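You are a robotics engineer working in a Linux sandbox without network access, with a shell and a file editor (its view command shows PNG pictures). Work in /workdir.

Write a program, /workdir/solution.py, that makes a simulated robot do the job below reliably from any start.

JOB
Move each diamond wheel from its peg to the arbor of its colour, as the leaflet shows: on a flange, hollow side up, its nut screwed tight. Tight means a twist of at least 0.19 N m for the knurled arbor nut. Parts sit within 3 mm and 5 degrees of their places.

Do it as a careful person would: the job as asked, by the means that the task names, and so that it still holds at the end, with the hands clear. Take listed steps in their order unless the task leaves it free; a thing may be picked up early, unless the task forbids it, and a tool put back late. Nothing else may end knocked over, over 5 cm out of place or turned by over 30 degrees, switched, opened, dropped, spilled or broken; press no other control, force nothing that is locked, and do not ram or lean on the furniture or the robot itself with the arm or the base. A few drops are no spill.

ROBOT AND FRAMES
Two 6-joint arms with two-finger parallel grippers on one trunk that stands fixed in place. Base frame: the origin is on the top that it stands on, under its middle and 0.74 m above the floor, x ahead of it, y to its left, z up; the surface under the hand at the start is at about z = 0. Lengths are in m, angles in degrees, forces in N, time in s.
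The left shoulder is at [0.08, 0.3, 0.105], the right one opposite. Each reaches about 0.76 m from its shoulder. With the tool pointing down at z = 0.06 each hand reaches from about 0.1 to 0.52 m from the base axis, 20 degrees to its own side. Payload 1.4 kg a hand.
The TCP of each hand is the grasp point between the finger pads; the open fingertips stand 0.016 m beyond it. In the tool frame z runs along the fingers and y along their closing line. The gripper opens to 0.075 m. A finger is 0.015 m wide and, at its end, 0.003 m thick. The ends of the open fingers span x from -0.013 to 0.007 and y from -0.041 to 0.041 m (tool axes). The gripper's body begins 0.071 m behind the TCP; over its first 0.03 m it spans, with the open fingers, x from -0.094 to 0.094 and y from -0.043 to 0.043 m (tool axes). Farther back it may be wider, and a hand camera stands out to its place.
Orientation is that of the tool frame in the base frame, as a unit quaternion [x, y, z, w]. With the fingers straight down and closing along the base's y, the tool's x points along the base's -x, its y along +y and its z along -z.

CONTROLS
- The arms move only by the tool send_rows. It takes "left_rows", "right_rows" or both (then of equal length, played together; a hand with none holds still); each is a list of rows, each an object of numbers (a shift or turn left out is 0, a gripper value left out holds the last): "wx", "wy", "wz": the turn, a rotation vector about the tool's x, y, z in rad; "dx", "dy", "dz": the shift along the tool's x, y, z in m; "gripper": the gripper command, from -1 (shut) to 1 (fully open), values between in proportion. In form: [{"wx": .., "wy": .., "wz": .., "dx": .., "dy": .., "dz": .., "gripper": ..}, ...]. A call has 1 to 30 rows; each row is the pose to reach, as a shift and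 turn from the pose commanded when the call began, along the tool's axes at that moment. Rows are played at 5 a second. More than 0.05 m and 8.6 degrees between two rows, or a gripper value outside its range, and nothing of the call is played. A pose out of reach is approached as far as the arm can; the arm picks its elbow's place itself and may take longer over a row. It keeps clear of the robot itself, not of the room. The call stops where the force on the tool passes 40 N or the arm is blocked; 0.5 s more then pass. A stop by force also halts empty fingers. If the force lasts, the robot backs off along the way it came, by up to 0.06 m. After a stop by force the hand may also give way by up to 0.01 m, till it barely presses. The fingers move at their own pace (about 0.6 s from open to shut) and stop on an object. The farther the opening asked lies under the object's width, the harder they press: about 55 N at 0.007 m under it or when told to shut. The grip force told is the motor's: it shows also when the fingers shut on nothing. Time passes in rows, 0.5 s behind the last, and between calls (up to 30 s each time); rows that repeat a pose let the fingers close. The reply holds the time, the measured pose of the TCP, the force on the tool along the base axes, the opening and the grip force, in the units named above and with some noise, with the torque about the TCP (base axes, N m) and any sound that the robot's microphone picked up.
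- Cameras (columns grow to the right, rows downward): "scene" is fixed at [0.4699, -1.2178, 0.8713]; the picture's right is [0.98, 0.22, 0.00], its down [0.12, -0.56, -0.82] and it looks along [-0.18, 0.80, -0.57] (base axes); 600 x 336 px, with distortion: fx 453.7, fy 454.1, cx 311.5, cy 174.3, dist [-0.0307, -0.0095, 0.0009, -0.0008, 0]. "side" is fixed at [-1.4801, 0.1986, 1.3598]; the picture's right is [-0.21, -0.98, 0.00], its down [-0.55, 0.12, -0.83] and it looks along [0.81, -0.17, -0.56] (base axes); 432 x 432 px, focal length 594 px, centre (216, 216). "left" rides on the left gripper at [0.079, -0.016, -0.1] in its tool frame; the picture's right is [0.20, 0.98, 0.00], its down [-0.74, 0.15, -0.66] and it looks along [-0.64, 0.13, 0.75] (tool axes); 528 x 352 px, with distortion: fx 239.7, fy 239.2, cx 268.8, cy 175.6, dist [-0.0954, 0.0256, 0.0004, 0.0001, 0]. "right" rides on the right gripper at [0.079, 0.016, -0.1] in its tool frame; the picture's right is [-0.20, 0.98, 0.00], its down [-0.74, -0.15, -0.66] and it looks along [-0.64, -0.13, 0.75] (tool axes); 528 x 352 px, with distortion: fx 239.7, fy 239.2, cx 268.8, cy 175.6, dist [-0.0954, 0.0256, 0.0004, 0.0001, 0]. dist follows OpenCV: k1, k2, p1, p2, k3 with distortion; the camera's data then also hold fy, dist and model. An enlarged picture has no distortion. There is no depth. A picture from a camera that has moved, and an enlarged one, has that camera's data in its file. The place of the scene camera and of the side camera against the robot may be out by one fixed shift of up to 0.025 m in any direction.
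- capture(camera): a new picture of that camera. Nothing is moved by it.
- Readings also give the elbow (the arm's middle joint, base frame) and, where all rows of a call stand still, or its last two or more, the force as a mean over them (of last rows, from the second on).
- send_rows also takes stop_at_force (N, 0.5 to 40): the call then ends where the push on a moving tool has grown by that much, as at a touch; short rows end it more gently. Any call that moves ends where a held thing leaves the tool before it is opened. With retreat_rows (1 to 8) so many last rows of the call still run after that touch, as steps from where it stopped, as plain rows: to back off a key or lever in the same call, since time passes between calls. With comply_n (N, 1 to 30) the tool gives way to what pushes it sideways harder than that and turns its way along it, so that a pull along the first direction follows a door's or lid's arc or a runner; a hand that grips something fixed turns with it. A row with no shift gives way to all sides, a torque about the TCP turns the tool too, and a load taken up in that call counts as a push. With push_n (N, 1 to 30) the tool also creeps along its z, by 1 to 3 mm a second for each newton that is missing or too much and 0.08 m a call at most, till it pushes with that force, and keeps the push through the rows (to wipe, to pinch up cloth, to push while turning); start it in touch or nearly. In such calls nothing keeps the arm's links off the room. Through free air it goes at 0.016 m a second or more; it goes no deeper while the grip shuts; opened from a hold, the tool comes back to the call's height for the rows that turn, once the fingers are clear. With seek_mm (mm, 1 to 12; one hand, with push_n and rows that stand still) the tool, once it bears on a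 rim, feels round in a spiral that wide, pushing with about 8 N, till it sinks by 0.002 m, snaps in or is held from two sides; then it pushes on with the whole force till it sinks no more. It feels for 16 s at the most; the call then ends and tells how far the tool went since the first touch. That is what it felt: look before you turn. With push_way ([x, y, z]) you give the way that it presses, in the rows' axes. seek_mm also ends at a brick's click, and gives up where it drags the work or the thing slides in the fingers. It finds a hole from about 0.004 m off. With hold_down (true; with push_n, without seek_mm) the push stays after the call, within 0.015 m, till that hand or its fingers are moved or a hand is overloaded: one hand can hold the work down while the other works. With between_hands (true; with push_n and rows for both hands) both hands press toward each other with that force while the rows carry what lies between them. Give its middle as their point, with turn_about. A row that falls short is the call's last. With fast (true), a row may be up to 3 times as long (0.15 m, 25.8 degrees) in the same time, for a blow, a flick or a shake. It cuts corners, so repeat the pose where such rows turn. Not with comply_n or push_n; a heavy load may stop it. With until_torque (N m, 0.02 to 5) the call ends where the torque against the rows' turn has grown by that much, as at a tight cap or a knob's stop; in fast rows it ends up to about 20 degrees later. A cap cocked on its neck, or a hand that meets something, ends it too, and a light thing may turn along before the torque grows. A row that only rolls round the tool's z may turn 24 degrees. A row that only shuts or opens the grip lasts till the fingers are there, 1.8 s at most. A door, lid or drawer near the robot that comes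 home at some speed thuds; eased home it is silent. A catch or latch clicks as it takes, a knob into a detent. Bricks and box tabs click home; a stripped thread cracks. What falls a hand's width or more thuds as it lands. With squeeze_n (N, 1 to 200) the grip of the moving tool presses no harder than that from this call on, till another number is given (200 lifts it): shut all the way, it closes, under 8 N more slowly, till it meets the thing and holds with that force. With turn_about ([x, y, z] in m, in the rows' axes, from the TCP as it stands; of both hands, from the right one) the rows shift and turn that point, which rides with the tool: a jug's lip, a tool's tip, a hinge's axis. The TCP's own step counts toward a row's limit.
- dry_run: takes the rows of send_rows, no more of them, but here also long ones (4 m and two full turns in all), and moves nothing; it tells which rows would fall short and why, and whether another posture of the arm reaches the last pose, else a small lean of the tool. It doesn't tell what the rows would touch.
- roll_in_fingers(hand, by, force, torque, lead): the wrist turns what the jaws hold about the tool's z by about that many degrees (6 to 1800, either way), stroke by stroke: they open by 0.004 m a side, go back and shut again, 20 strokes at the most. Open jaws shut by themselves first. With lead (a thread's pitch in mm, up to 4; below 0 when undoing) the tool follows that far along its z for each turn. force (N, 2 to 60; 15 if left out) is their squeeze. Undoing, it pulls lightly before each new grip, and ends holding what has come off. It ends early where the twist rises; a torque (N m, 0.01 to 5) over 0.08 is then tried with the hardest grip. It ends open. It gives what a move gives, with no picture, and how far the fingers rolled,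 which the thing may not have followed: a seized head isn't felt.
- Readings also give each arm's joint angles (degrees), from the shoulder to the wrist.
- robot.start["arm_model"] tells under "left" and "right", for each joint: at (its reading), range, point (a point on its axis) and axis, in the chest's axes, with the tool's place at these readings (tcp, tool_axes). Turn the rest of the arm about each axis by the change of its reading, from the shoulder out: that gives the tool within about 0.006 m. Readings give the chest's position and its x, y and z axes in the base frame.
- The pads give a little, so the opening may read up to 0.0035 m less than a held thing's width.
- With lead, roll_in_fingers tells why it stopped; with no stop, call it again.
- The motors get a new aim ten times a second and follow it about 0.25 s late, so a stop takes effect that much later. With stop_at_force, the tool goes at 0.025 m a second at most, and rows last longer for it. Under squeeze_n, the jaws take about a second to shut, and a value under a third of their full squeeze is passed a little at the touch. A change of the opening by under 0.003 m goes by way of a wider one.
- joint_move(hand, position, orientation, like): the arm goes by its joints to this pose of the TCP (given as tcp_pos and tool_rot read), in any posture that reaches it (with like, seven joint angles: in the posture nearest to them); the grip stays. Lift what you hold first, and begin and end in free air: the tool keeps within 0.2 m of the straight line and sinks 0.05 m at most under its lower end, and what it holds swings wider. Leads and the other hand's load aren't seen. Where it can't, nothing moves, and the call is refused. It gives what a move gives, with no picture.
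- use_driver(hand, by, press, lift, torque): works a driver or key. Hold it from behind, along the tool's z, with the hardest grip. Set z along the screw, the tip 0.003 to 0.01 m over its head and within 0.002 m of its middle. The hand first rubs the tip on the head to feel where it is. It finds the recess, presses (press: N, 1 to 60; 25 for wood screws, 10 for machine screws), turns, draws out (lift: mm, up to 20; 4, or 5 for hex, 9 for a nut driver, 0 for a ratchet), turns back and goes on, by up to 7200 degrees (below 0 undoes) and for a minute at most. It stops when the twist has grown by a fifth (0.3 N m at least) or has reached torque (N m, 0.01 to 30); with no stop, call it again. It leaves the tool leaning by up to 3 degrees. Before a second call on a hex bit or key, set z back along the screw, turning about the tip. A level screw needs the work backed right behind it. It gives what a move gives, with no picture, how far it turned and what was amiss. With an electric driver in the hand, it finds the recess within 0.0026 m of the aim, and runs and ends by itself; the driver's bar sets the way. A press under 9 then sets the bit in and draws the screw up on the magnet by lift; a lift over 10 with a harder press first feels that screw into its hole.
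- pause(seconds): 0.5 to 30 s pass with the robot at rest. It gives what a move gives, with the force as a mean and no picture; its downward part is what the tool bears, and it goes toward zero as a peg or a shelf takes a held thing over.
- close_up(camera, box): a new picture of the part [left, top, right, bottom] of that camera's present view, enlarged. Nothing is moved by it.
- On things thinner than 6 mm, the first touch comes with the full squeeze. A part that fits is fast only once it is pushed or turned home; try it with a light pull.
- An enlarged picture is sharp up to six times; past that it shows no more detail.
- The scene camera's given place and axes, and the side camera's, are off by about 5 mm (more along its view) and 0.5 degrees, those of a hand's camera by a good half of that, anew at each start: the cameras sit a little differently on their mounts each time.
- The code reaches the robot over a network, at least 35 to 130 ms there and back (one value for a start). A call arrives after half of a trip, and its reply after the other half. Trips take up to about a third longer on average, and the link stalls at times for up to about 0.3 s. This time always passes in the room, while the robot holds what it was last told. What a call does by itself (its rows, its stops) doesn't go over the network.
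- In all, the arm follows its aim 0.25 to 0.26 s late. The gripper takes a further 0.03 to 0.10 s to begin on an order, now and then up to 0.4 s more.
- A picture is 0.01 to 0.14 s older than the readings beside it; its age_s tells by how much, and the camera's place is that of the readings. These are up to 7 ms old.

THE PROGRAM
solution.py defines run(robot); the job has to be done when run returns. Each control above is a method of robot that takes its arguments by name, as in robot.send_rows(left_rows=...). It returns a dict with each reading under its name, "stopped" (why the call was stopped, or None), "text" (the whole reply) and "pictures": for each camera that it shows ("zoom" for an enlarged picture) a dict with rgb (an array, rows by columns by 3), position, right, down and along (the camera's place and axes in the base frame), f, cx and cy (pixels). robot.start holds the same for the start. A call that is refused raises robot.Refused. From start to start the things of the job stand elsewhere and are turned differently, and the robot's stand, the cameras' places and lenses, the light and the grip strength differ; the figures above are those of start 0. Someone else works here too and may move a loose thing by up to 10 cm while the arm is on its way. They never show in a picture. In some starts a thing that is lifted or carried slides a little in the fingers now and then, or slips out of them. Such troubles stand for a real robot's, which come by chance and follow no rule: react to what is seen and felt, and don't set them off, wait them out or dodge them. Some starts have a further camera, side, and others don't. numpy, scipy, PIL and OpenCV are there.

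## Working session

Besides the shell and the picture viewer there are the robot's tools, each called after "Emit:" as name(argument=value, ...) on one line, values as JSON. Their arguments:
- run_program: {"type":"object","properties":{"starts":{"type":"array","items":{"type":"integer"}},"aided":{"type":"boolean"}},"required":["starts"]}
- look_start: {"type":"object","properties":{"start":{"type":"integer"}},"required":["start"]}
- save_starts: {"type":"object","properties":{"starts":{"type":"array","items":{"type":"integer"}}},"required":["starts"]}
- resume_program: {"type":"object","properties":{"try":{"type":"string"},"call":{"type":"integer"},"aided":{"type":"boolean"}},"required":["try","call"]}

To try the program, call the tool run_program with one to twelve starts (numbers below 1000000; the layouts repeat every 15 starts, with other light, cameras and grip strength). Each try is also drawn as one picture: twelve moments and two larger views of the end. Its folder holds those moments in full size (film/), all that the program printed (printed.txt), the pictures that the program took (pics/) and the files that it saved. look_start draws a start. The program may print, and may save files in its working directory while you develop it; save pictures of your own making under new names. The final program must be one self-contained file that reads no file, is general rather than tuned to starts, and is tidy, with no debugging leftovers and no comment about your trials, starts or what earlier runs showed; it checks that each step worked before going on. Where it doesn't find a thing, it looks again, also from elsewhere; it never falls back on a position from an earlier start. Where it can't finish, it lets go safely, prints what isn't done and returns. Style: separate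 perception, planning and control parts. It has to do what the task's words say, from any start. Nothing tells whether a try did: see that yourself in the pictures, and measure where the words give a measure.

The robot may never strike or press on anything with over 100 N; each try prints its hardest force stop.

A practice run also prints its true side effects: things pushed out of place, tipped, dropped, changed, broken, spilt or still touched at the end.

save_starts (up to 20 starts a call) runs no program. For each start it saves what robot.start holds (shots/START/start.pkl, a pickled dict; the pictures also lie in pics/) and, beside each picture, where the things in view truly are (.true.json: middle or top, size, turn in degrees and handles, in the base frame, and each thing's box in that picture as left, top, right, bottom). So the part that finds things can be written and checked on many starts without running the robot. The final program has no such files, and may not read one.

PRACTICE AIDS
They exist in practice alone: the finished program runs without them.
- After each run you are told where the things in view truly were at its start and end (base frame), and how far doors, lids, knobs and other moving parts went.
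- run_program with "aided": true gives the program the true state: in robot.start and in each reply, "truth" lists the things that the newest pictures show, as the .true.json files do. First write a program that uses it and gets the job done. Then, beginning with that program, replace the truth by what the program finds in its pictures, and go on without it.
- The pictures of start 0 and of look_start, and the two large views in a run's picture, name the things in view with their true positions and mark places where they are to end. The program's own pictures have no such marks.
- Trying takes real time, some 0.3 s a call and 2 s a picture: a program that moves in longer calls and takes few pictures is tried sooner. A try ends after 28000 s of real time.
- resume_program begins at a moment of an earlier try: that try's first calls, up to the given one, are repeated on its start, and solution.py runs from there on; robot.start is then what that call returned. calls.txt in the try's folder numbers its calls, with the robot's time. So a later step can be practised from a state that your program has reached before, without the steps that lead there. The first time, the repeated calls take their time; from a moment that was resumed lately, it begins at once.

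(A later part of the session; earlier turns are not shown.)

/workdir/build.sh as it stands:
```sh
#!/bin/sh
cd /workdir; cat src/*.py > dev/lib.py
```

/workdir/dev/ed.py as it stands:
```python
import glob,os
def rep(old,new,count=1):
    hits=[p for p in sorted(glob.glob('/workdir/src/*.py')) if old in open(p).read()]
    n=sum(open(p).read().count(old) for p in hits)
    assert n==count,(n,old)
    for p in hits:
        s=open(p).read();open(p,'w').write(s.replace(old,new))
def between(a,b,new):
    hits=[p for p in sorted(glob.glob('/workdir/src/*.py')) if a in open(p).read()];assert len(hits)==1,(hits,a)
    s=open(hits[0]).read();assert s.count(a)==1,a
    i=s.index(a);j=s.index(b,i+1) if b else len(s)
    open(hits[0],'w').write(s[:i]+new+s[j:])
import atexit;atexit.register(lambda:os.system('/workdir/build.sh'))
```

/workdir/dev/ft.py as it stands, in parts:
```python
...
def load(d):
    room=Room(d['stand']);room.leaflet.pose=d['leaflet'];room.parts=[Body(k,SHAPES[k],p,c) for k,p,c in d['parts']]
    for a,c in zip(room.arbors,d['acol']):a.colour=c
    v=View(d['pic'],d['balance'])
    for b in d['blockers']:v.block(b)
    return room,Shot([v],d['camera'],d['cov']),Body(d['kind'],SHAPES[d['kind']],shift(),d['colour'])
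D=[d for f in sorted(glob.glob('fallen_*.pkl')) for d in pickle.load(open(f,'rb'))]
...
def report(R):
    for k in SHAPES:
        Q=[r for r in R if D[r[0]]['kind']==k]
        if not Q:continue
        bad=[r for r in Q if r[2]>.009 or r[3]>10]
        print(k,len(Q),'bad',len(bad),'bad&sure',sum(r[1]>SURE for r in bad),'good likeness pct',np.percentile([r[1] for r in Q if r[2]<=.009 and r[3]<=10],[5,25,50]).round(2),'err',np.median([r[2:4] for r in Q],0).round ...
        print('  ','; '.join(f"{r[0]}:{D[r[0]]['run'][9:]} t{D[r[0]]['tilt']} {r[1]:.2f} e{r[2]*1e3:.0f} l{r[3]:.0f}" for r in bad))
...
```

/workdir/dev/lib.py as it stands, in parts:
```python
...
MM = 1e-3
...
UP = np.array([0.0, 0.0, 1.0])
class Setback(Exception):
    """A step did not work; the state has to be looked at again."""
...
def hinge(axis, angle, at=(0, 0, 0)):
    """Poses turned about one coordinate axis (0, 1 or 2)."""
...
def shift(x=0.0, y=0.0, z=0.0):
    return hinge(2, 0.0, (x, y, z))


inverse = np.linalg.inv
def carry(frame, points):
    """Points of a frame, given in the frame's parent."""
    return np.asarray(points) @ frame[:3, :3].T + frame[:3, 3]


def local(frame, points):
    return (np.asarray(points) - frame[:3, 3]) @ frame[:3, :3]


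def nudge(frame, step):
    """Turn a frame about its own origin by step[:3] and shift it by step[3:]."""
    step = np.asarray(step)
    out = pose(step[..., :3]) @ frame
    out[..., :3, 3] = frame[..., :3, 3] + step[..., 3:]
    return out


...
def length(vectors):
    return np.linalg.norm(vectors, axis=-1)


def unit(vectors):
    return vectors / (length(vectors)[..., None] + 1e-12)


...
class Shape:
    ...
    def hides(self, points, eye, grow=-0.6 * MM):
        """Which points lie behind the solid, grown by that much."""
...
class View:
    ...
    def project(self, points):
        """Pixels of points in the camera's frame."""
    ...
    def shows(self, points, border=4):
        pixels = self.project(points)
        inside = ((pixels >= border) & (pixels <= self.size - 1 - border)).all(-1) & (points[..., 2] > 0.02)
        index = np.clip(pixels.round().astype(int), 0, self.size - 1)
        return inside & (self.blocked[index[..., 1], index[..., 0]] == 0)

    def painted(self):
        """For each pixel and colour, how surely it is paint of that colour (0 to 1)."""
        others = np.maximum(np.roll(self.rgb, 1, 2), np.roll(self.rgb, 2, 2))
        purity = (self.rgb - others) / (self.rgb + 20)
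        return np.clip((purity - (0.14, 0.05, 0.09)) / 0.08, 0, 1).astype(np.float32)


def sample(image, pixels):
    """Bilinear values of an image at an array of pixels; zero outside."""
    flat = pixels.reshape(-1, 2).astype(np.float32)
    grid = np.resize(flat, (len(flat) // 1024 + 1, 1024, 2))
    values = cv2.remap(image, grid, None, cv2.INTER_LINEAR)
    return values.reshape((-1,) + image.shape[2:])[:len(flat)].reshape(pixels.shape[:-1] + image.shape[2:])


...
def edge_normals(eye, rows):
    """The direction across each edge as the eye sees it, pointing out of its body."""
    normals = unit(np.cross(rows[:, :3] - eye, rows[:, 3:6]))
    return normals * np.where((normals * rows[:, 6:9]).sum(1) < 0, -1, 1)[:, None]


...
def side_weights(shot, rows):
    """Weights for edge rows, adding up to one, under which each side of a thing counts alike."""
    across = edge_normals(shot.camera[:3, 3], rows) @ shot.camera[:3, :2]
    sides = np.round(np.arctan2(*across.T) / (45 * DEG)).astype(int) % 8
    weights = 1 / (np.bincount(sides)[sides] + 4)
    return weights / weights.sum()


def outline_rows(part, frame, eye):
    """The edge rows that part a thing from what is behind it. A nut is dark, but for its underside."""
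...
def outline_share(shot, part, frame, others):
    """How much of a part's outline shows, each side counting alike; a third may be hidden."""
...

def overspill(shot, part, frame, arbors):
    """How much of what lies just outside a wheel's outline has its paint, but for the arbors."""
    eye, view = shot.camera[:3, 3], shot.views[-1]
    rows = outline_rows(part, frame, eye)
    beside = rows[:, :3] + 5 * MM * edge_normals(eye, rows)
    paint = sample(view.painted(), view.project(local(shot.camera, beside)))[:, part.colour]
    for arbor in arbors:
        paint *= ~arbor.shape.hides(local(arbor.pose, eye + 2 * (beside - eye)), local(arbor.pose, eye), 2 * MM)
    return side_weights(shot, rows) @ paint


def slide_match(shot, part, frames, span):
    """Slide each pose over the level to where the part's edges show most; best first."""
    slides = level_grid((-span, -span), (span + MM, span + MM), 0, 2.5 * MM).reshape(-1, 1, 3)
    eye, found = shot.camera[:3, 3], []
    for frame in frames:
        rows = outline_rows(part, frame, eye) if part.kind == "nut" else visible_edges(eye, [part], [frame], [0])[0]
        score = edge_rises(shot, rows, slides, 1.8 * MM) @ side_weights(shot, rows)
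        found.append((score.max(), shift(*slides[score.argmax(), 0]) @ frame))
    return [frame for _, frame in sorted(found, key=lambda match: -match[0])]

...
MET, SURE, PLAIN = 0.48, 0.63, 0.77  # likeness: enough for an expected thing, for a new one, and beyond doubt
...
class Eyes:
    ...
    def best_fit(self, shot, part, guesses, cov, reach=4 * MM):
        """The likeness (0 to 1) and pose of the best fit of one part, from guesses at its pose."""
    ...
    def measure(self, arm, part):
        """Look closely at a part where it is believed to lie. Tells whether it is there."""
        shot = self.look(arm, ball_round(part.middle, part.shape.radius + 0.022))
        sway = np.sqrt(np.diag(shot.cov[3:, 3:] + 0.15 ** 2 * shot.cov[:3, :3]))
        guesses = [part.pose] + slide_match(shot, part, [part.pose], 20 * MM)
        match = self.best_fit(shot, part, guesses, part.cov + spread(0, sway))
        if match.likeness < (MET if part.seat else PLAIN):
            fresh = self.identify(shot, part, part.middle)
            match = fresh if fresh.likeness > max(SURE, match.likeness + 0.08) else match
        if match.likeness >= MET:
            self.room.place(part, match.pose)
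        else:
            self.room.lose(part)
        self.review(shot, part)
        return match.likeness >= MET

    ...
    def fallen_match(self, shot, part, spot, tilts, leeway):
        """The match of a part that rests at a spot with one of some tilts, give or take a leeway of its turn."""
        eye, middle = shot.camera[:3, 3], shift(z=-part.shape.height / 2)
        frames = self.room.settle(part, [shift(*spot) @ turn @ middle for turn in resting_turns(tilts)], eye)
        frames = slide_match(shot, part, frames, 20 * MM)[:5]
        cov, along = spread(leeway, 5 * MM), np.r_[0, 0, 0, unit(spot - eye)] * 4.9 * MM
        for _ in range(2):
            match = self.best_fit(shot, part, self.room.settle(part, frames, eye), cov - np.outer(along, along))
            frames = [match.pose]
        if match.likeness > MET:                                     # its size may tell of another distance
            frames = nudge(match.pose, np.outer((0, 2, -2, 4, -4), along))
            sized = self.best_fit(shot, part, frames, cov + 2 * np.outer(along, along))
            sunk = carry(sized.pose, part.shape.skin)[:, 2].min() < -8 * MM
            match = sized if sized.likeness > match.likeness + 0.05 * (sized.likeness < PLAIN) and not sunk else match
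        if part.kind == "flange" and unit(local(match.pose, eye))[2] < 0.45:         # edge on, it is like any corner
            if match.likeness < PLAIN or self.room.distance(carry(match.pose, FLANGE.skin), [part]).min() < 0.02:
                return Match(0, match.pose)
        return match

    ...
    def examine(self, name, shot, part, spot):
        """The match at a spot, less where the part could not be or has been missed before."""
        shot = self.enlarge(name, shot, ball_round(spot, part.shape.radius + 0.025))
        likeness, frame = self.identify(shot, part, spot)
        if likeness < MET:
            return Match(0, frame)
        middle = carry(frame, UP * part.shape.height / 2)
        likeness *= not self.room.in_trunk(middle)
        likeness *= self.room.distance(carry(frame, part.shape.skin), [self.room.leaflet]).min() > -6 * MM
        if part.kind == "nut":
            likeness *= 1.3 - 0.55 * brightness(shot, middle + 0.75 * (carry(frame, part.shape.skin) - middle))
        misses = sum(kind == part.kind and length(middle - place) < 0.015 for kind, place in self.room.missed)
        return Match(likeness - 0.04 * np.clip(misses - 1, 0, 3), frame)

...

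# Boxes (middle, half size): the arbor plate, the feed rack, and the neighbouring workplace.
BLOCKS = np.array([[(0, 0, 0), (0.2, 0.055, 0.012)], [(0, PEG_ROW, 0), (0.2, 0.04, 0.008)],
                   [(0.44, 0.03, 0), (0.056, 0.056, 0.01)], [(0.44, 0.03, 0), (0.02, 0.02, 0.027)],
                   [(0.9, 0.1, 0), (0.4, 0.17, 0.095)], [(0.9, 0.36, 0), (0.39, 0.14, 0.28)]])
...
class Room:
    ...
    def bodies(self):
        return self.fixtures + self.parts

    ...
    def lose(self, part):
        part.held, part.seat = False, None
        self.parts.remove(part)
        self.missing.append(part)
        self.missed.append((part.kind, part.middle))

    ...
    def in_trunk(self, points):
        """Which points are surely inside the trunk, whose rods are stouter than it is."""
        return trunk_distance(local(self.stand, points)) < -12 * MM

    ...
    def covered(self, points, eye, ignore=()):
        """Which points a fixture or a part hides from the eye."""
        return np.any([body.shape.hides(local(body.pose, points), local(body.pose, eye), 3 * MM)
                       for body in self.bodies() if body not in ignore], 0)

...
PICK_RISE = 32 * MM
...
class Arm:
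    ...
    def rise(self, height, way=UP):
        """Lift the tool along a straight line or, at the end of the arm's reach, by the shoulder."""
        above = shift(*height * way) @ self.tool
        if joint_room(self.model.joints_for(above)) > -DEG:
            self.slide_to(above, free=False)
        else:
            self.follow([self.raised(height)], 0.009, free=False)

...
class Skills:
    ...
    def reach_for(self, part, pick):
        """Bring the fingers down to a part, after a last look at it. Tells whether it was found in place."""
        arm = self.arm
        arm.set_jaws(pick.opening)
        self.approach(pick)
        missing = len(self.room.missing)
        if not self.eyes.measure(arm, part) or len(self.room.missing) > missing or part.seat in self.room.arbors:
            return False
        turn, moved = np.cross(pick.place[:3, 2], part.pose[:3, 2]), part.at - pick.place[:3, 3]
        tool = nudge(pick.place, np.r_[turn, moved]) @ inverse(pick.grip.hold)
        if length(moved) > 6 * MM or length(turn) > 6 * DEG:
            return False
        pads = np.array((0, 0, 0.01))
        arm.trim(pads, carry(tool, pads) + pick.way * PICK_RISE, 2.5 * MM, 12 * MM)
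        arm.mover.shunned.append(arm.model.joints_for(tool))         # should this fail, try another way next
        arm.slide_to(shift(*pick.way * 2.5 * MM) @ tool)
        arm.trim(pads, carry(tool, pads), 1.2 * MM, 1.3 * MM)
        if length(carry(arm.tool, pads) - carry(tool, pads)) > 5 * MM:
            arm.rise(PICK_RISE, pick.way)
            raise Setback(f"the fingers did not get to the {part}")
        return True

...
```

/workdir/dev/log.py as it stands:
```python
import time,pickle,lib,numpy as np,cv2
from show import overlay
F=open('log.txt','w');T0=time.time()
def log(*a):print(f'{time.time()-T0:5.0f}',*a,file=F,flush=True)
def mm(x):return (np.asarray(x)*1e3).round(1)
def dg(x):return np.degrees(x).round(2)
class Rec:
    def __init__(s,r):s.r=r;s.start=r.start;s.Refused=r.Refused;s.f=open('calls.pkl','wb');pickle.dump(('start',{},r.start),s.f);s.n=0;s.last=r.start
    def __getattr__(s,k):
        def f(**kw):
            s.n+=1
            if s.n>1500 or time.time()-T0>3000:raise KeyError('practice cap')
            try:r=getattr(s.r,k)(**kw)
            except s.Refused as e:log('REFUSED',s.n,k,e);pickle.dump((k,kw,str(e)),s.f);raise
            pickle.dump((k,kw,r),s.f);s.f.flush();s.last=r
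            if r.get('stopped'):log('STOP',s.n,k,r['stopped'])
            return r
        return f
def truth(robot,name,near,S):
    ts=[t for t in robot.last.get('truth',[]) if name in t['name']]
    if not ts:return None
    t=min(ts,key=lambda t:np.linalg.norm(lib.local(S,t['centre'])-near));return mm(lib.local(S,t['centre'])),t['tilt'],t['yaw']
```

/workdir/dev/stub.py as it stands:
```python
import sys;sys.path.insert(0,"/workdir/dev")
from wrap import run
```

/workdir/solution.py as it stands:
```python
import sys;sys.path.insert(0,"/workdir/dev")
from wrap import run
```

View /workdir/v/a.png

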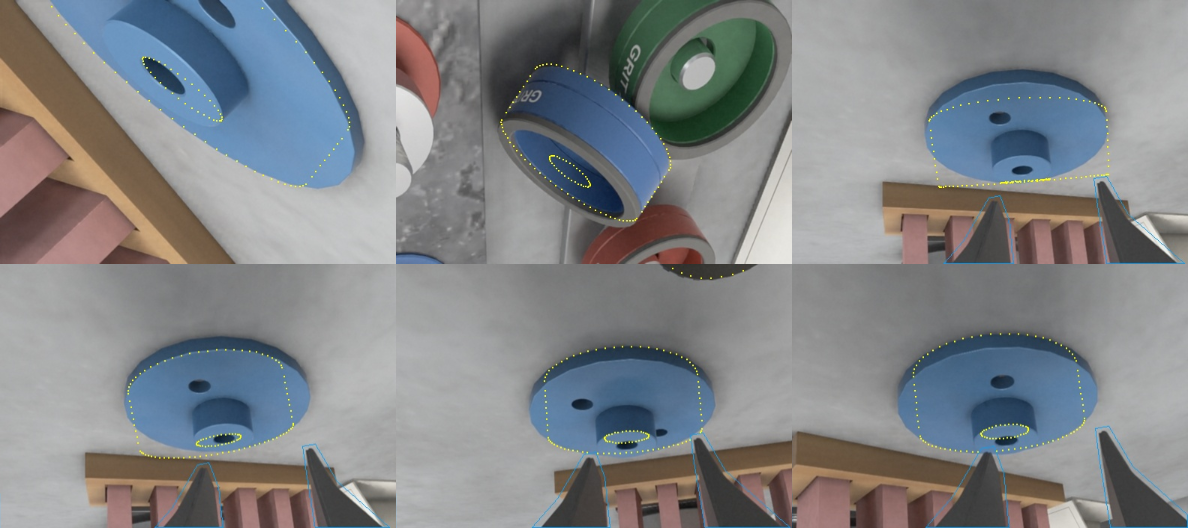

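```bash
cd /workdir/dev; export OMP_NUM_THREADS=1 OPENBLAS_NUM_THREADS=1
cat > os1.py <<'P'
import ft,os
from ft import *
ft.D[:]=[d for d in D if d['kind']=='wheel']+[dict(d,neg=1) for d in pickle.load(open('disc.pkl','rb'))]+[dict(d,neg=1,mid=d['mid']+(-.02,-.01,0)) for d in pickle.load(open('disc.pkl','rb'))]
if not os.path.exists('os1.pkl'):pickle.dump([r for r in Pool(2).map(one,range(len(D)),4) if r],open('os1.pkl','wb'))
R=pickle.load(open('os1.pkl','rb'))
def crisp(shot,part,frame,room):
    eye, view = shot.camera[:3, 3], shot.views[-1]
    rows = outline_rows(part, frame, eye);n=edge_normals(eye, rows);P=view.painted()
    pts=lambda d:rows[:, :3] + d * MM * n
    f=lambda d:sample(P, view.project(local(shot.camera, pts(d))))[:, part.colour]
    ok=view.shows(local(shot.camera,pts(3)))&view.shows(local(shot.camera,pts(-3)))&~room.covered(pts(-2),eye)
    w=side_weights(shot,rows)*ok;w/=w.sum()+1e-9
    arb=np.any([a.shape.hides(local(a.pose, eye + 2 * (pts(2.5) - eye)), local(a.pose, eye), 2 * MM) for a in room.arbors],0)
    return w@(f(2.5)*~arb), w@((1-f(-2.5))*(rows[:,9]<3))
T=[];N=[];Wr=[]
for r in R:
    d=D[r[0]];room,shot,part=load(d)
    if r[1]<.55:continue
    sh=outline_share(shot,part,r[4],room.bodies());row=(r[1],r[1]**2/sh,sh,*crisp(shot,part,r[4],room));row+=(row[-1]+row[-2],)
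    (N if 'neg' in d else T if r[3]<10 else Wr).append(row)
np.set_printoptions(suppress=True,precision=2)
for n,A in(('true',T),('disc',N),('wrong',Wr)):print(n,len(A));print(np.percentile(A,[0,5,25,50,75,95,100],axis=0).T)
report([r for r in R if 'neg' not in D[r[0]]])
P
python os1.py
```

```text
true 128
[[0.59 0.69 0.73 0.79 0.83 0.88 0.92]
 [0.48 0.55 0.6  0.71 0.78 0.86 0.93]
 [0.58 0.68 0.86 0.91 0.94 0.99 1.  ]
 [0.   0.   0.   0.   0.   0.03 0.08]
 [0.   0.   0.   0.09 0.14 0.27 0.41]
 [0.   0.   0.01 0.09 0.14 0.28 0.41]]
disc 44
[[0.56 0.56 0.59 0.61 0.64 0.66 0.67]
 [0.42 0.43 0.46 0.48 0.53 0.59 0.72]
 [0.54 0.65 0.74 0.77 0.8  0.82 0.83]
 [0.   0.   0.1  0.14 0.29 0.42 0.62]
 [0.   0.   0.1  0.21 0.26 0.44 0.68]
 [0.23 0.25 0.3  0.38 0.49 0.61 0.68]]
wrong 5
[[0.56 0.56 0.57 0.69 0.7  0.83 0.87]
 [0.43 0.43 0.43 0.57 0.63 0.81 0.86]
 [0.73 0.73 0.76 0.77 0.83 0.87 0.88]
 [0.   0.   0.   0.   0.   0.   0.  ]
 [0.   0.04 0.2  0.2  0.26 0.28 0.29]
 [0.   0.04 0.2  0.2  0.27 0.28 0.29]]
wheel 139 bad 12 bad&sure 6 good likeness pct [0.68 0.73 0.78] err [0.   0.43] t 2.8
   29:1020 t55 0.87 e11 l70; 30:1020 t55 0.46 e5 l35; 31:1020 t13 0.47 e18 l77; 60:1025 t54 0.70 e4 l76; 68:1026 t159 0.80 e14 l2; 82:1026 t90 0.77 e14 l0; 94:1028 t14 0.38 e22 l32; 110:1031 t30 0.53 e27 l60; 124:1032 t160 0.85 e14 l0; 146:1039 t59 0.56 e5 l59; 149:1040 t12 0.69 e20 l149; 150:1040 t12 0.57 e19 l157
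```

```bash
cd /workdir/dev; export OMP_NUM_THREADS=1 OPENBLAS_NUM_THREADS=1
python - <<'P'
from ed import *
between('def overspill(','def slide_match(','')
rep('''        if match.likeness > MET:                                     # its size may tell of another distance
            frames = nudge(match.pose, np.outer((0, 2, -2, 4, -4), along))
            sized = self.best_fit(shot, part, frames, cov + 2 * np.outer(along, along))
''','''        over = inverse(middle) @ hinge(0, np.pi) @ middle
        for turn in (shift(), over)[:(match.likeness > MET) * (1 if part.kind == "flange" else 2)]:
            frames = nudge(match.pose @ turn, np.outer((0, 2, -2, 4, -4), along))    # its size tells its distance
            sized = self.best_fit(shot, part, frames, cov + 2 * np.outer(along, along))
''')
rep('''        misses = sum(kind == part.kind''','''        if part.kind == "wheel" and length(np.cross(CLAMP_DISC - eye, unit(middle - eye))) < 0.04:
            likeness -= PLAIN - SURE                                 # the disc is much like a wheel
        misses = sum(kind == part.kind''')
rep('''        middle = carry(frame, UP * part.shape.height / 2)
        likeness *= not self.room.in_trunk(middle)''','''        middle, eye = carry(frame, UP * part.shape.height / 2), shot.camera[:3, 3]
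        likeness *= not self.room.in_trunk(middle)''')
rep('''# Boxes (middle, half size): the arbor plate, the feed rack, and the neighbouring workplace.
''','''# Boxes (middle, half size): the arbor plate, the feed rack, and the neighbouring workplace with its clamp disc.
CLAMP_DISC = np.array((0.44, 0.03, 0))
''')
rep("[(0.44, 0.03, 0), (0.056, 0.056, 0.01)], [(0.44, 0.03, 0), (0.02, 0.02, 0.027)],","[CLAMP_DISC, (0.056, 0.056, 0.01)], [CLAMP_DISC, (0.02, 0.02, 0.027)],")
rep('''            arm.rise(PICK_RISE, pick.way)
            raise Setback(f"the fingers did not close on the {part}")''','''            self.room.lose(part)
            arm.rise(PICK_RISE, pick.way)
            raise Setback(f"the fingers did not close on the {part}")''')
P
../build.sh; timeout 570 python ft.py nut wheel
```

```text
wheel 139 bad 9 bad&sure 5 good likeness pct [0.68 0.73 0.78] err [0.0014 0.4325] t 3.1
   135:1020 t55 0.86 e12 l70; 201:1025 t54 0.69 e4 l76; 212:1026 t159 0.80 e14 l2; 226:1026 t90 0.78 e14 l0; 263:1028 t14 0.48 e22 l115; 264:1028 t14 0.40 e22 l32; 292:1031 t30 0.41 e57 l30; 308:1032 t160 0.85 e14 l0; 491:1040 t12 0.43 e25 l168
nut 169 bad 18 bad&sure 9 good likeness pct [0.73 0.82 0.85] err [0.0019 0.6047] t 1.1
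   3:1007 t180 0.66 e2 l24; 65:2002 t90 0.81 e12 l0; 66:2002 t90 0.78 e12 l0; 79:2003 t90 0.52 e7 l90; 114:2005 t180 0.78 e5 l20; 199:1024 t90 0.73 e15 l19; 241:1027 t99 0.63 e10 l9; 314:1032 t72 0.53 e4 l18; 331:85 t159 0.82 e9 l2; 364:1034 t68 0.50 e20 l22; 406:1036 t104 0.31 e67 l14; 407:1036 t104 0.35 e91 l14; 408:1036 t104 0.84 e102 l102; 492:1040 t104 0.58 e23 l52; 494:1040 t104 0.61 e5 l14; 497:1040 t90 0.53 e14 l0; 498:1040 t90 0.65 e15 l17; 499:1040 t90 0.68 e11 l0
```

```bash
cd /workdir; ./br 027_start1039 115 215 "ident" | head -24; ./br 027_start1039 830 1060 "ident|jaws|LOAD" | head -20; ./br 027_start1040 700 1230 "ident|jaws|LOAD|MEASURE" | head
```

```text
#115 INJECTED DROP flange 17 23
#118 PRINT the right arm was stopped: injected.
#118 LOSE flange [ 3.2 0 79.8] recover ts [-24.3 16.3 -46.8] tilt 90
#163 PLAN flange [-10.6 -4.6 36.7] -> red arbor 'right', 6.48, 55.0, 75.0, [21, 22, 91, 77, -3, 14], [ 36.5, -133.9, 25 ]
#168 MEASURE flange True 0.65 [-9.2 4.8 34.7] lean 64.82 ts [-15.6 6.3 2.3] tilt 90
#168 PLAN flange [-9.2 4.8 34.7] -> red arbor 'right', 6.55, 55.0, 75.0, [23, 22, 90, 76, -2, 14], [ 36.5, -133.9, 25 ]
#173 MEASURE flange True 0.7 [-10.5 -2.7 52.8] lean 25.51 ts [ -7.8 19.7 -19.2] tilt 90
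#173 PLAN flange [-10.5 -2.7 52.8] -> red arbor 'right', 0.41, -5.0, 75.0, [ 30, -7, 116, 60, 17, 60], [ 0, 0, 28]
#178 MEASURE flange True 0.58 [-16.6 7.4 52.6] lean 31.79 ts [ -1 9.2 -18.6] tilt 90
#178 PLAN flange [-16.6 7.4 52.6] -> red arbor 'right', 0.59, -10.0, 75.0, [ 33, -4, 113, 63, 19, 71], [ 0, 0, 28]
#183 MEASURE flange True 0.64 [-32.7 2.3 54.9] lean 31.89 ts [ 15.1 13.5 -20.9] tilt 90
#183 PLAN flange [-32.7 2.3 54.9] -> red arbor 'right', 0.67, 5.0, 75.0, [ 57, 4, 113, 69, 24, -65], [ 0, 0, 28]
#188 MEASURE flange True 0.56 [-31.7 1.2 53.3] lean 30.05 ts [ 13.9 14.3 -19.4] tilt 90
#192 jaws 0.0 0.0
#194 PRINT the fingers did not close on the flange.
#194 PLAN flange [-31.7 1.2 53.3] -> red arbor 'right', 0.65, 15.0, 75.0, [ 50, 2, 111, 70, 12, -73], [ 0, 0, 28]
#199 LOSE flange [-31.7 1.2 53.3] measure ts [ 12.4 15.7 -20.4] tilt 90
#199 MEASURE flange False 0.53 [-31.7 1.2 53.3] lean 30.05 ts [ 12.4 15.7 -20.4] tilt 90
#835 INJECTED DROP nut 11 18
#838 PRINT the right arm was stopped: injected.
#838 LOSE nut [128.7 1.2 86.8] recover ts [-19.1 4.7 -15.8] tilt 91
#885 PLAN nut [130.2 -11.3 84.8] -> blue arbor 'right', 6.7, 55.0, 62.0, [ 34, 21, 94, 75, 32, -57], [ 160, -140, 0]
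#890 MEASURE nut True 0.84 [129.9 -10.5 83.7] lean 79.31 ts [ 0.5 -0.4 -0.7] tilt 81
#890 PLAN nut [129.9 -10.5 83.7] -> blue arbor 'right', 3.77, 45.0, 62.0, [ 33, 20, 93, 77, 32, -57], [ 160, -140, 0]
#895 MEASURE nut True 0.86 [129.9 -10.3 83.4] lean 79.28 ts [ 0.5 -0.5 -0.5] tilt 81
#909 MEASURE nut True 0.9 [ 159.3 -139.8 1 ] lean 0.24 ts [ 2 2 -1] tilt 0
#909 PLAN nut [250.5 133.3 0 ] -> blue arbor 'right', 1.22, 20.0, 62.0, [ 2, 52, 42, 64, -0, 3], [130, 0, 55]
#914 MEASURE nut True 0.83 [250.8 131.5 0.9] lean 0.22 ts [-1.9 0.9 -0.9] tilt 0
#924 INJECTED DROP nut 9 18
#927 PRINT the right arm was stopped: injected.
#927 LOSE nut [150.5 22.7 90.1] recover ts [ 11.2 -159.8 -90.1] tilt 0
#955 PLAN nut [280.3 224.1 0 ] -> blue arbor 'right', 2.78, 40.0, 62.0, [ 6, 53, 47, 38, -2, -1], [ 220, -220, 0]
#960 MEASURE nut True 0.82 [278.4 222 0.9] lean 0.23 ts [ 0.3 0.9 -0.9] tilt 0
#972 INJECTED DROP nut 28 35
#975 PRINT the right arm was stopped: injected.
#975 LOSE nut [ 225.7 -216.9 40.2] recover ts [-83 14.9 -40.2] tilt 180
#983 PLAN nut [ 141.9 -201.3 44.4] -> blue arbor 'right', 8.63, -140.0, 62.0, [-57, -20, 141, 42, -38, -67], [ 130.8, -258.8, 26.4]
#988 MEASURE nut True 0.84 [ 141.2 -202.6 44.1] lean 179.81 ts [ 0.8 0.3 -0.1] tilt 180
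#711 PLAN nut [318.1 73.3 0 ] -> blue arbor 'right', 2.0, 30.0, 62.0, [-2, 48, 51, 48, 4, 1], [130, 0, 55]
#720 INJECTED DROP nut 1 19
#723 PRINT the right arm was stopped: injected.
#723 LOSE nut [316.8 72.9 65.5] recover ts [ -2.9 -3.1 -65.3] tilt 0
#996 PLAN nut [ 160 -131.5 20.4] -> blue arbor 'right', 3.98, -45.0, 62.0, [ -7, -40, 154, 19, 6, 1], [ 160, -140, 0]
#1023 PLAN nut [ 173.3 -154.9 0.8] -> blue arbor 'right', 0.51, 5.0, 62.0, [-17, 12, 103, 58, 2, 2], [130, 0, 55]
#1092 TWIST 0.7870284398954479
#1096 PLAN nut [313.4 67.1 0 ] -> red arbor 'right', 1.61, 25.0, 62.0, [-2, 54, 39, 59, 3, 1], [ 0, 0, 55]
#1164 TWIST 0.7792930537607068
#1168 PRINT no nut can be brought to its arbor.
```

```bash
cd /workdir; ./build.sh; grep -n "3000" dev/log.py | cut -c1-150; sed -i 's/>3000/>4500/' dev/log.py; cp dev/stub.py solution.py
```

```text
12:            if s.n>1500 or time.time()-T0>3000:raise KeyError('practice cap')
```

Emit:
run_program(starts=[99,101,102,103,105,107,109,111,112,113,115,119], aided=true)

```text
start 99: the program ran to its end; ended at 853 s after 420 calls; force stops 0; side effects: none; picture: runs/028_start99/film.png
truly, at the start (base frame, m): backing flange middle [0.087, 0.545, 0.007], turned -145.0 degrees; green diamond wheel middle [0.38, 0.295, 0.038], turned -90.0 degrees; backing flange middle [0.315, 0.284, 0.007], turned -12.0 degrees; red diamond wheel middle [0.38, 0.165, 0.038], turned -90.0 degrees; backing flange middle [0.185, 0.557, 0.007], turned 33.0 degrees; blue diamond wheel middle [0.38, 0.425, 0.038], turned -90.0 degrees; knurled arbor nut middle [0.489, -0.043, 0.022], turned 13.0 degrees; knurled arbor nut middle [0.097, 0.091, 0.022], turned 101.0 degrees; knurled arbor nut middle [0.154, 0.19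, 0.022], turned 159.0 degrees; grinding segment middle [0.402, -0.275, 0.049], turned 0.0 degrees; grinding segment middle [0.363, -0.275, 0.049], turned 0.0 degrees; grinding segment middle [0.324, -0.275, 0.049], turned 0.0 degrees; grinding segment middle [0.285, -0.275, 0.049], turned 0.0 degrees; segment holder middle [0.305, -0.275, 0.011], turned -90.0 degrees; wheel magazine leaflet middle [0.548, 0.345, 0.133], turned -91.0 degrees; grinding segment middle [0.246, -0.275, 0.049], turned 0.0 degrees
truly, at the end (base frame, m): backing flange middle [0.235, 0.425, 0.035], turned 170.0 degrees; green diamond wheel middle [0.235, 0.425, 0.056], turned -49.0 degrees; backing flange middle [0.235, 0.165, 0.035], turned -57.0 degrees; red diamond wheel middle [0.235, 0.295, 0.056], turned -75.0 degrees; backing flange middle [0.235, 0.295, 0.035], turned -27.0 degrees; blue diamond wheel middle [0.235, 0.165, 0.056], turned -152.0 degrees; knurled arbor nut middle [0.235, 0.295, 0.072], turned 82.0 degrees; knurled arbor nut middle [0.235, 0.165, 0.072], turned 138.0 degrees; knurled arbor nut middle [0.235, 0.425, 0.072], turned -148.0 degrees; brass wedge middle [0.205, -0.64, 0.026], turned 0.0 degrees; wedge holder middle [0.305, -0.666, 0.009], turned -90.0 degrees
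calls 420 real 884 cpu 53

start 101: the program ran to its end; ended at 930 s after 486 calls; force stops 0; side effects: none; picture: runs/028_start101/film.png
truly, at the start (base frame, m): backing flange middle [0.133, 0.039, 0.007], turned 119.0 degrees; green diamond wheel middle [0.378, -0.053, 0.038], turned -45.0 degrees; backing flange middle [0.048, 0.149, 0.007], turned -99.0 degrees; red diamond wheel middle [0.47, -0.145, 0.038], turned -45.0 degrees; backing flange middle [0.144, -0.194, 0.007], turned 15.0 degrees; blue diamond wheel middle [0.286, 0.039, 0.038], turned -45.0 degrees; knurled arbor nut middle [0.62, -0.261, 0.022], turned -116.0 degrees; knurled arbor nut middle [0.486, -0.336, 0.022], turned 18.0 degrees; knurled arbor nut middle [0.381, -0.371, 0.022], turned 125.0 degrees; clamp disc middle [0.608, -0.445, 0.013], turned -5.0 degrees; wheel magazine leaflet middle [0.517, 0.024, 0.133], turned -45.0 degrees; grinding segment middle [0.659, -0.578, 0.049], turned 45.0 degrees; grinding segment middle [0.687, -0.55, 0.049], turned 45.0 degrees; grinding segment middle [0.715, -0.523, 0.049], turned 45.0 degrees; grinding segment middle [0.742, -0.495, 0.049], turned 45.0 degrees; segment holder middle [0.728, -0.509, 0.011], turned -45.0 degrees
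truly, at the end (base frame, m): backing flange middle [0.183, -0.064, 0.035], turned 81.0 degrees; green diamond wheel middle [0.184, -0.064, 0.056], turned -19.0 degrees; backing flange middle [0.275, -0.156, 0.035], turned 28.0 degrees; red diamond wheel middle [0.276, -0.156, 0.056], turned 3.0 degrees; backing flange middle [0.367, -0.247, 0.035], turned 16.0 degrees; blue diamond wheel middle [0.368, -0.248, 0.056], turned -87.0 degrees; knurled arbor nut middle [0.276, -0.156, 0.072], turned -85.0 degrees; knurled arbor nut middle [0.184, -0.064, 0.072], turned 138.0 degrees; knurled arbor nut middle [0.368, -0.247, 0.072], turned 148.0 degrees
the right arm finds no free way. [100, 118, 151]x3; the fingers did not get to the flange. [115, 139]x2; calls 486 real 941 cpu 65

start 102: the program ran to its end; ended at 849 s after 451 calls; force stops 0; side effects: none; picture: runs/028_start102/film.png
truly, at the start (base frame, m): backing flange middle [0.27, 0.549, 0.007], turned -88.0 degrees; green diamond wheel middle [0.38, 0.295, 0.038], turned -90.0 degrees; backing flange middle [0.015, 0.467, 0.007], turned -52.0 degrees; red diamond wheel middle [0.38, 0.165, 0.038], turned -90.0 degrees; backing flange middle [0.517, 0.588, 0.007], turned 21.0 degrees; blue diamond wheel middle [0.38, 0.425, 0.038], turned -90.0 degrees; knurled arbor nut middle [0.322, 0.08, 0.022], turned 55.0 degrees; knurled arbor nut middle [0.482, 0.004, 0.022], turned -36.0 degrees; knurled arbor nut middle [0.308, 0.322, 0.022], turned 89.0 degrees; grinding segment middle [0.402, -0.275, 0.049], turned 0.0 degrees; grinding segment middle [0.363, -0.275, 0.049], turned 0.0 degrees; grinding segment middle [0.324, -0.275, 0.049], turned 0.0 degrees; grinding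 segment middle [0.285, -0.275, 0.049], turned 0.0 degrees; wheel magazine leaflet middle [0.548, 0.311, 0.133], turned -93.0 degrees; segment holder middle [0.305, -0.275, 0.011], turned -90.0 degrees; grinding segment middle [0.246, -0.275, 0.049], turned 0.0 degrees
truly, at the end (base frame, m): backing flange middle [0.235, 0.165, 0.035], turned -177.0 degrees; green diamond wheel middle [0.235, 0.425, 0.056], turned -57.0 degrees; backing flange middle [0.235, 0.425, 0.035], turned -142.0 degrees; red diamond wheel middle [0.235, 0.294, 0.056], turned -63.0 degrees; backing flange middle [0.235, 0.295, 0.035], turned -85.0 degrees; blue diamond wheel middle [0.235, 0.165, 0.056], turned -146.0 degrees; knurled arbor nut middle [0.235, 0.165, 0.072], turned 63.0 degrees; knurled arbor nut middle [0.235, 0.295, 0.072], turned 16.0 degrees; knurled arbor nut middle [0.235, 0.425, 0.072], turned 127.0 degrees; wedge holder middle [0.305, -0.666, 0.009], turned -90.0 degrees
calls 451 real 863 cpu 58

start 103: the program ran to its end; ended at 874 s after 451 calls; force stops 0; side effects: none; picture: runs/028_start103/film.png
truly, at the start (base frame, m): backing flange middle [0.15, 0.049, 0.007], turned -106.0 degrees; green diamond wheel middle [0.449, -0.053, 0.038], turned -45.0 degrees; backing flange middle [0.229, -0.236, 0.007], turned -172.0 degrees; red diamond wheel middle [0.54, -0.144, 0.038], turned -44.0 degrees; backing flange middle [0.264, 0.127, 0.007], turned -139.0 degrees; blue diamond wheel middle [0.357, 0.039, 0.038], turned -45.0 degrees; knurled arbor nut middle [0.427, -0.373, 0.022], turned -38.0 degrees; knurled arbor nut middle [0.518, -0.365, 0.022], turned -60.0 degrees; knurled arbor nut middle [0.634, -0.28,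 0.022], turned 27.0 degrees; clamp disc middle [0.679, -0.445, 0.013], turned -5.0 degrees; wheel magazine leaflet middle [0.572, 0.087, 0.133], turned -43.0 degrees; grinding segment middle [0.73, -0.578, 0.049], turned 45.0 degrees; grinding segment middle [0.758, -0.55, 0.049], turned 45.0 degrees
truly, at the end (base frame, m): backing flange middle [0.346, -0.156, 0.035], turned -159.0 degrees; green diamond wheel middle [0.254, -0.064, 0.056], turned -49.0 degrees; backing flange middle [0.438, -0.248, 0.035], turned -127.0 degrees; red diamond wheel middle [0.346, -0.156, 0.056], turned -108.0 degrees; backing flange middle [0.254, -0.064, 0.035], turned 123.0 degrees; blue diamond wheel middle [0.438, -0.248, 0.056], turned -109.0 degrees; knurled arbor nut middle [0.438, -0.247, 0.072], turned -15.0 degrees; knurled arbor nut middle [0.346, -0.156, 0.072], turned -112.0 degrees; knurled arbor nut middle [0.255, -0.064, 0.072], turned 72.0 degrees
calls 451 real 895 cpu 56

start 105: the program ran to its end; ended at 867 s after 447 calls; force stops 0; side effects: none; picture: runs/028_start105/film.png
truly, at the start (base frame, m): backing flange middle [0.295, 0.209, 0.007], turned 123.0 degrees; green diamond wheel middle [0.414, -0.088, 0.038], turned -45.0 degrees; backing flange middle [0.142, -0.189, 0.007], turned 21.0 degrees; red diamond wheel middle [0.506, -0.18, 0.038], turned -45.0 degrees; backing flange middle [0.117, -0.043, 0.007], turned 101.0 degrees; blue diamond wheel middle [0.322, 0.004, 0.038], turned -45.0 degrees; knurled arbor nut middle [0.454, -0.438, 0.022], turned -40.0 degrees; knurled arbor nut middle [0.231, -0.302, 0.022], turned 4.0 degrees; knurled arbor nut middle [0.591, -0.288, 0.022], turned 117.0 degrees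; clamp disc middle [0.643, -0.481, 0.013], turned -5.0 degrees; wheel magazine leaflet middle [0.541, 0.04, 0.133], turned -46.0 degrees; grinding segment middle [0.695, -0.613, 0.049], turned 45.0 degrees; grinding segment middle [0.722, -0.586, 0.049], turned 45.0 degrees; grinding segment middle [0.75, -0.558, 0.049], turned 45.0 degrees
truly, at the end (base frame, m): backing flange middle [0.219, -0.099, 0.035], turned 116.0 degrees; green diamond wheel middle [0.219, -0.099, 0.056], turned -33.0 degrees; backing flange middle [0.403, -0.283, 0.035], turned 14.0 degrees; red diamond wheel middle [0.311, -0.191, 0.056], turned -63.0 degrees; backing flange middle [0.311, -0.191, 0.035], turned 161.0 degrees; blue diamond wheel middle [0.403, -0.283, 0.056], turned -91.0 degrees; knurled arbor nut middle [0.311, -0.191, 0.072], turned 7.0 degrees; knurled arbor nut middle [0.403, -0.283, 0.072], turned 79.0 degrees; knurled arbor nut middle [0.219, -0.099, 0.072], turned 124.0 degrees
calls 447 real 917 cpu 59

start 107: the program ran to its end; ended at 1024 s after 547 calls; force stops 1, the hardest at 40 N; side effects: none; picture: runs/028_start107/film.png
truly, at the start (base frame, m): backing flange middle [0.145, -0.199, 0.007], turned 21.0 degrees; green diamond wheel middle [0.449, -0.053, 0.038], turned -45.0 degrees; backing flange middle [0.109, 0.032, 0.007], turned 135.0 degrees; red diamond wheel middle [0.541, -0.145, 0.038], turned -45.0 degrees; backing flange middle [0.061, 0.134, 0.007], turned 172.0 degrees; blue diamond wheel middle [0.357, 0.039, 0.038], turned -45.0 degrees; knurled arbor nut middle [0.379, -0.418, 0.022], turned -180.0 degrees; knurled arbor nut middle [0.231, -0.297, 0.022], turned 84.0 degrees; knurled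 arbor nut middle [0.616, -0.311, 0.022], turned 155.0 degrees; wheel magazine leaflet middle [0.559, 0.088, 0.133], turned -42.0 degrees; clamp disc middle [0.679, -0.445, 0.013], turned -5.0 degrees; grinding segment middle [0.73, -0.578, 0.049], turned 45.0 degrees
truly, at the end (base frame, m): backing flange middle [0.438, -0.248, 0.035], turned 22.0 degrees; green diamond wheel middle [0.254, -0.063, 0.056], turned -28.0 degrees; backing flange middle [0.347, -0.156, 0.035], turned 82.0 degrees; red diamond wheel middle [0.347, -0.156, 0.056], turned -56.0 degrees; backing flange middle [0.255, -0.064, 0.035], turned 127.0 degrees; blue diamond wheel middle [0.438, -0.247, 0.056], turned -46.0 degrees; knurled arbor nut middle [0.346, -0.156, 0.072], turned -127.0 degrees; knurled arbor nut middle [0.438, -0.247, 0.072], turned 40.0 degrees; knurled arbor nut middle [0.255, -0.064, 0.072], turned -47.0 degrees
the right arm finds no free way. [133, 134]x2; the fingers did not get to the red wheel. [268]x1; the force on the tool passed its limit at 40 N (the readings [457]x1; calls 547 real 1056 cpu 87

start 109: the program ran to its end; ended at 1016 s after 542 calls; force stops 0; side effects: none; picture: runs/028_start109/film.png
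truly, at the start (base frame, m): backing flange middle [0.23, -0.236, 0.007], turned -160.0 degrees; green diamond wheel middle [0.414, -0.088, 0.038], turned -45.0 degrees; backing flange middle [0.17, 0.116, 0.007], turned -54.0 degrees; red diamond wheel middle [0.505, -0.179, 0.038], turned -45.0 degrees; backing flange middle [0.198, 0.03, 0.007], turned 3.0 degrees; blue diamond wheel middle [0.322, 0.004, 0.038], turned -45.0 degrees; knurled arbor nut middle [0.581, -0.273, 0.022], turned -133.0 degrees; knurled arbor nut middle [0.571, -0.35, 0.022], turned 53.0 degrees; knurled arbor nut middle [0.666, -0.23, 0.022], turned -82.0 degrees; wheel magazine leaflet middle [0.551, 0.049, 0.133], turned -45.0 degrees; clamp disc middle [0.643, -0.481, 0.013], turned -5.0 degrees; grinding segment middle [0.695, -0.613, 0.049], turned 45.0 degrees; grinding segment middle [0.722, -0.586, 0.049], turned 45.0 degrees
truly, at the end (base frame, m): backing flange middle [0.403, -0.283, 0.035], turned 142.0 degrees; green diamond wheel middle [0.219, -0.099, 0.056], turned -24.0 degrees; backing flange middle [0.22, -0.099, 0.035], turned -113.0 degrees; red diamond wheel middle [0.311, -0.191, 0.056], turned -54.0 degrees; backing flange middle [0.311, -0.191, 0.035], turned -24.0 degrees; blue diamond wheel middle [0.403, -0.283, 0.056], turned -95.0 degrees; knurled arbor nut middle [0.311, -0.191, 0.072], turned 170.0 degrees; knurled arbor nut middle [0.403, -0.283, 0.072], turned 61.0 degrees; knurled arbor nut middle [0.219, -0.099, 0.072], turned 138.0 degrees
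the held thing left the tool [123, 412]x2; calls 542 real 1076 cpu 117

start 111: the program ran to its end; ended at 887 s after 457 calls; force stops 0; side effects: none; picture: runs/028_start111/film.png
truly, at the start (base frame, m): backing flange middle [0.237, 0.167, 0.007], turned -16.0 degrees; green diamond wheel middle [0.414, -0.088, 0.038], turned -45.0 degrees; backing flange middle [0.188, 0.035, 0.007], turned -134.0 degrees; red diamond wheel middle [0.506, -0.18, 0.038], turned -45.0 degrees; backing flange middle [0.138, -0.242, 0.007], turned -63.0 degrees; blue diamond wheel middle [0.322, 0.004, 0.038], turned -45.0 degrees; knurled arbor nut middle [0.57, -0.367, 0.022], turned 83.0 degrees; knurled arbor nut middle [0.247, -0.447, 0.022], turned -91.0 degrees; knurled arbor nut middle [0.656, -0.314, 0.022], turned 136.0 degrees; wheel magazine leaflet middle [0.55, 0.032, 0.133], turned -48.0 degrees
truly, at the end (base frame, m): backing flange middle [0.219, -0.099, 0.035], turned 81.0 degrees; green diamond wheel middle [0.219, -0.099, 0.056], turned -40.0 degrees; backing flange middle [0.312, -0.191, 0.035], turned -178.0 degrees; red diamond wheel middle [0.311, -0.191, 0.056], turned 4.0 degrees; backing flange middle [0.403, -0.283, 0.035], turned -137.0 degrees; blue diamond wheel middle [0.403, -0.283, 0.056], turned -99.0 degrees; knurled arbor nut middle [0.311, -0.191, 0.072], turned 113.0 degrees; knurled arbor nut middle [0.403, -0.283, 0.072], turned -106.0 degrees; knurled arbor nut middle [0.219, -0.099, 0.072], turned -172.0 degrees
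calls 457 real 902 cpu 58

start 112: the program ran to its end; ended at 895 s after 455 calls; force stops 0; side effects: none; picture: runs/028_start112/film.png
truly, at the start (base frame, m): backing flange middle [0.148, 0.008, 0.007], turned -160.0 degrees; green diamond wheel middle [0.449, -0.053, 0.038], turned -45.0 degrees; backing flange middle [0.159, 0.125, 0.007], turned 158.0 degrees; red diamond wheel middle [0.541, -0.145, 0.038], turned -45.0 degrees; backing flange middle [0.308, 0.157, 0.007], turned -42.0 degrees; blue diamond wheel middle [0.357, 0.039, 0.038], turned -45.0 degrees; knurled arbor nut middle [0.73, -0.264, 0.022], turned -34.0 degrees; knurled arbor nut middle [0.351, -0.354, 0.022], turned 55.0 degrees; knurled arbor nut middle [0.586, -0.26, 0.022], turned 47.0 degrees; clamp disc middle [0.679, -0.445, 0.013], turned -5.0 degrees; wheel magazine leaflet middle [0.592, 0.075, 0.133], turned -45.0 degrees; grinding segment middle [0.73, -0.578, 0.049], turned 45.0 degrees; grinding segment middle [0.758, -0.55, 0.049], turned 45.0 degrees
truly, at the end (base frame, m): backing flange middle [0.438, -0.247, 0.035], turned 132.0 degrees; green diamond wheel middle [0.254, -0.063, 0.056], turned -42.0 degrees; backing flange middle [0.346, -0.156, 0.035], turned 150.0 degrees; red diamond wheel middle [0.346, -0.155, 0.056], turned -109.0 degrees; backing flange middle [0.254, -0.064, 0.035], turned -117.0 degrees; blue diamond wheel middle [0.438, -0.248, 0.056], turned -95.0 degrees; knurled arbor nut middle [0.255, -0.064, 0.072], turned 11.0 degrees; knurled arbor nut middle [0.438, -0.247, 0.072], turned 70.0 degrees; knurled arbor nut middle [0.346, -0.156, 0.072], turned 58.0 degrees
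calls 455 real 898 cpu 58

start 113: the program ran to its end; ended at 899 s after 432 calls; force stops 0; side effects: none; picture: runs/028_start113/film.png
truly, at the start (base frame, m): backing flange middle [0.182, 0.044, 0.007], turned 139.0 degrees; green diamond wheel middle [0.414, -0.088, 0.038], turned -45.0 degrees; backing flange middle [0.07, -0.097, 0.007], turned -141.0 degrees; red diamond wheel middle [0.506, -0.18, 0.038], turned -45.0 degrees; backing flange middle [0.207, 0.151, 0.007], turned -178.0 degrees; blue diamond wheel middle [0.322, 0.004, 0.038], turned -45.0 degrees; knurled arbor nut middle [0.389, -0.458, 0.022], turned -5.0 degrees; knurled arbor nut middle [0.532, -0.3, 0.022], turned -19.0 degrees; knurled arbor nut middle [0.678, -0.204, 0.022], turned -139.0 degrees; clamp disc middle [0.643, -0.481, 0.013], turned -5.0 degrees; wheel magazine leaflet middle [0.521, 0.05, 0.133], turned -47.0 degrees; grinding segment middle [0.695, -0.613, 0.049], turned 45.0 degrees; grinding segment middle [0.722, -0.586, 0.049], turned 45.0 degrees; grinding segment middle [0.75, -0.558, 0.049], turned 45.0 degrees
truly, at the end (base frame, m): backing flange middle [0.312, -0.191, 0.035], turned 87.0 degrees; green diamond wheel middle [0.22, -0.099, 0.056], turned -24.0 degrees; backing flange middle [0.403, -0.283, 0.035], turned -171.0 degrees; red diamond wheel middle [0.311, -0.191, 0.056], turned -28.0 degrees; backing flange middle [0.22, -0.099, 0.035], turned 159.0 degrees; blue diamond wheel middle [0.403, -0.283, 0.056], turned -96.0 degrees; knurled arbor nut middle [0.403, -0.283, 0.072], turned 47.0 degrees; knurled arbor nut middle [0.311, -0.191, 0.072], turned -93.0 degrees; knurled arbor nut middle [0.219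, -0.099, 0.072], turned -86.0 degrees
calls 432 real 912 cpu 55

start 115: the program ran to its end; ended at 877 s after 452 calls; force stops 0; side effects: none; picture: runs/028_start115/film.png
truly, at the start (base frame, m): backing flange middle [0.11, -0.019, 0.007], turned -15.0 degrees; green diamond wheel middle [0.414, -0.088, 0.038], turned -45.0 degrees; backing flange middle [0.2, 0.182, 0.007], turned 158.0 degrees; red diamond wheel middle [0.506, -0.18, 0.038], turned -45.0 degrees; backing flange middle [0.143, -0.145, 0.007], turned -176.0 degrees; blue diamond wheel middle [0.322, 0.004, 0.038], turned -45.0 degrees; knurled arbor nut middle [0.239, -0.286, 0.022], turned -133.0 degrees; knurled arbor nut middle [0.619, -0.327, 0.022], turned -89.0 degrees; knurled arbor nut middle [0.497, -0.423, 0.022], turned -10.0 degrees; wheel magazine leaflet middle [0.572, -0.004, 0.133], turned -46.0 degrees; clamp disc middle [0.643, -0.481, 0.013], turned -5.0 degrees
truly, at the end (base frame, m): backing flange middle [0.311, -0.191, 0.035], turned -38.0 degrees; green diamond wheel middle [0.219, -0.099, 0.056], turned -25.0 degrees; backing flange middle [0.219, -0.099, 0.035], turned 129.0 degrees; red diamond wheel middle [0.311, -0.191, 0.056], turned -9.0 degrees; backing flange middle [0.403, -0.283, 0.035], turned 155.0 degrees; blue diamond wheel middle [0.403, -0.283, 0.056], turned -87.0 degrees; knurled arbor nut middle [0.403, -0.283, 0.072], turned -118.0 degrees; knurled arbor nut middle [0.219, -0.099, 0.072], turned -29.0 degrees; knurled arbor nut middle [0.311, -0.191, 0.072], turned 28.0 degrees
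calls 452 real 900 cpu 54

start 119: the program ran to its end; ended at 1045 s after 566 calls; force stops 0; side effects: none; picture: runs/028_start119/film.png
truly, at the start (base frame, m): backing flange middle [0.149, -0.143, 0.007], turned -75.0 degrees; green diamond wheel middle [0.414, -0.018, 0.038], turned -45.0 degrees; backing flange middle [0.174, 0.218, 0.007], turned 174.0 degrees; red diamond wheel middle [0.506, -0.11, 0.038], turned -45.0 degrees; backing flange middle [0.272, 0.247, 0.007], turned -125.0 degrees; blue diamond wheel middle [0.322, 0.074, 0.038], turned -45.0 degrees; knurled arbor nut middle [0.267, -0.34, 0.022], turned 124.0 degrees; knurled arbor nut middle [0.565, -0.22, 0.022], turned 33.0 degrees; knurled arbor nut middle [0.296, -0.249, 0.022], turned 69.0 degrees; clamp disc middle [0.643, -0.41, 0.013], turned -5.0 degrees; wheel magazine leaflet middle [0.569, 0.074, 0.133], turned -46.0 degrees; grinding segment middle [0.75, -0.488, 0.049], turned 45.0 degrees; grinding segment middle [0.777, -0.46, 0.049], turned 45.0 degrees; segment holder middle [0.764, -0.474, 0.011], turned -45.0 degrees
truly, at the end (base frame, m): backing flange middle [0.403, -0.212, 0.035], turned -96.0 degrees; green diamond wheel middle [0.219, -0.028, 0.056], turned -33.0 degrees; backing flange middle [0.219, -0.028, 0.035], turned -163.0 degrees; red diamond wheel middle [0.311, -0.12, 0.056], turned -34.0 degrees; backing flange middle [0.311, -0.121, 0.035], turned -157.0 degrees; blue diamond wheel middle [0.403, -0.212, 0.056], turned -108.0 degrees; knurled arbor nut middle [0.403, -0.212, 0.072], turned -161.0 degrees; knurled arbor nut middle [0.311, -0.12, 0.072], turned 69.0 degrees; knurled arbor nut middle [0.219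, -0.028, 0.072], turned 166.0 degrees
the held thing left the tool [155, 469, 489]x3; calls 566 real 1056 cpu 76
```

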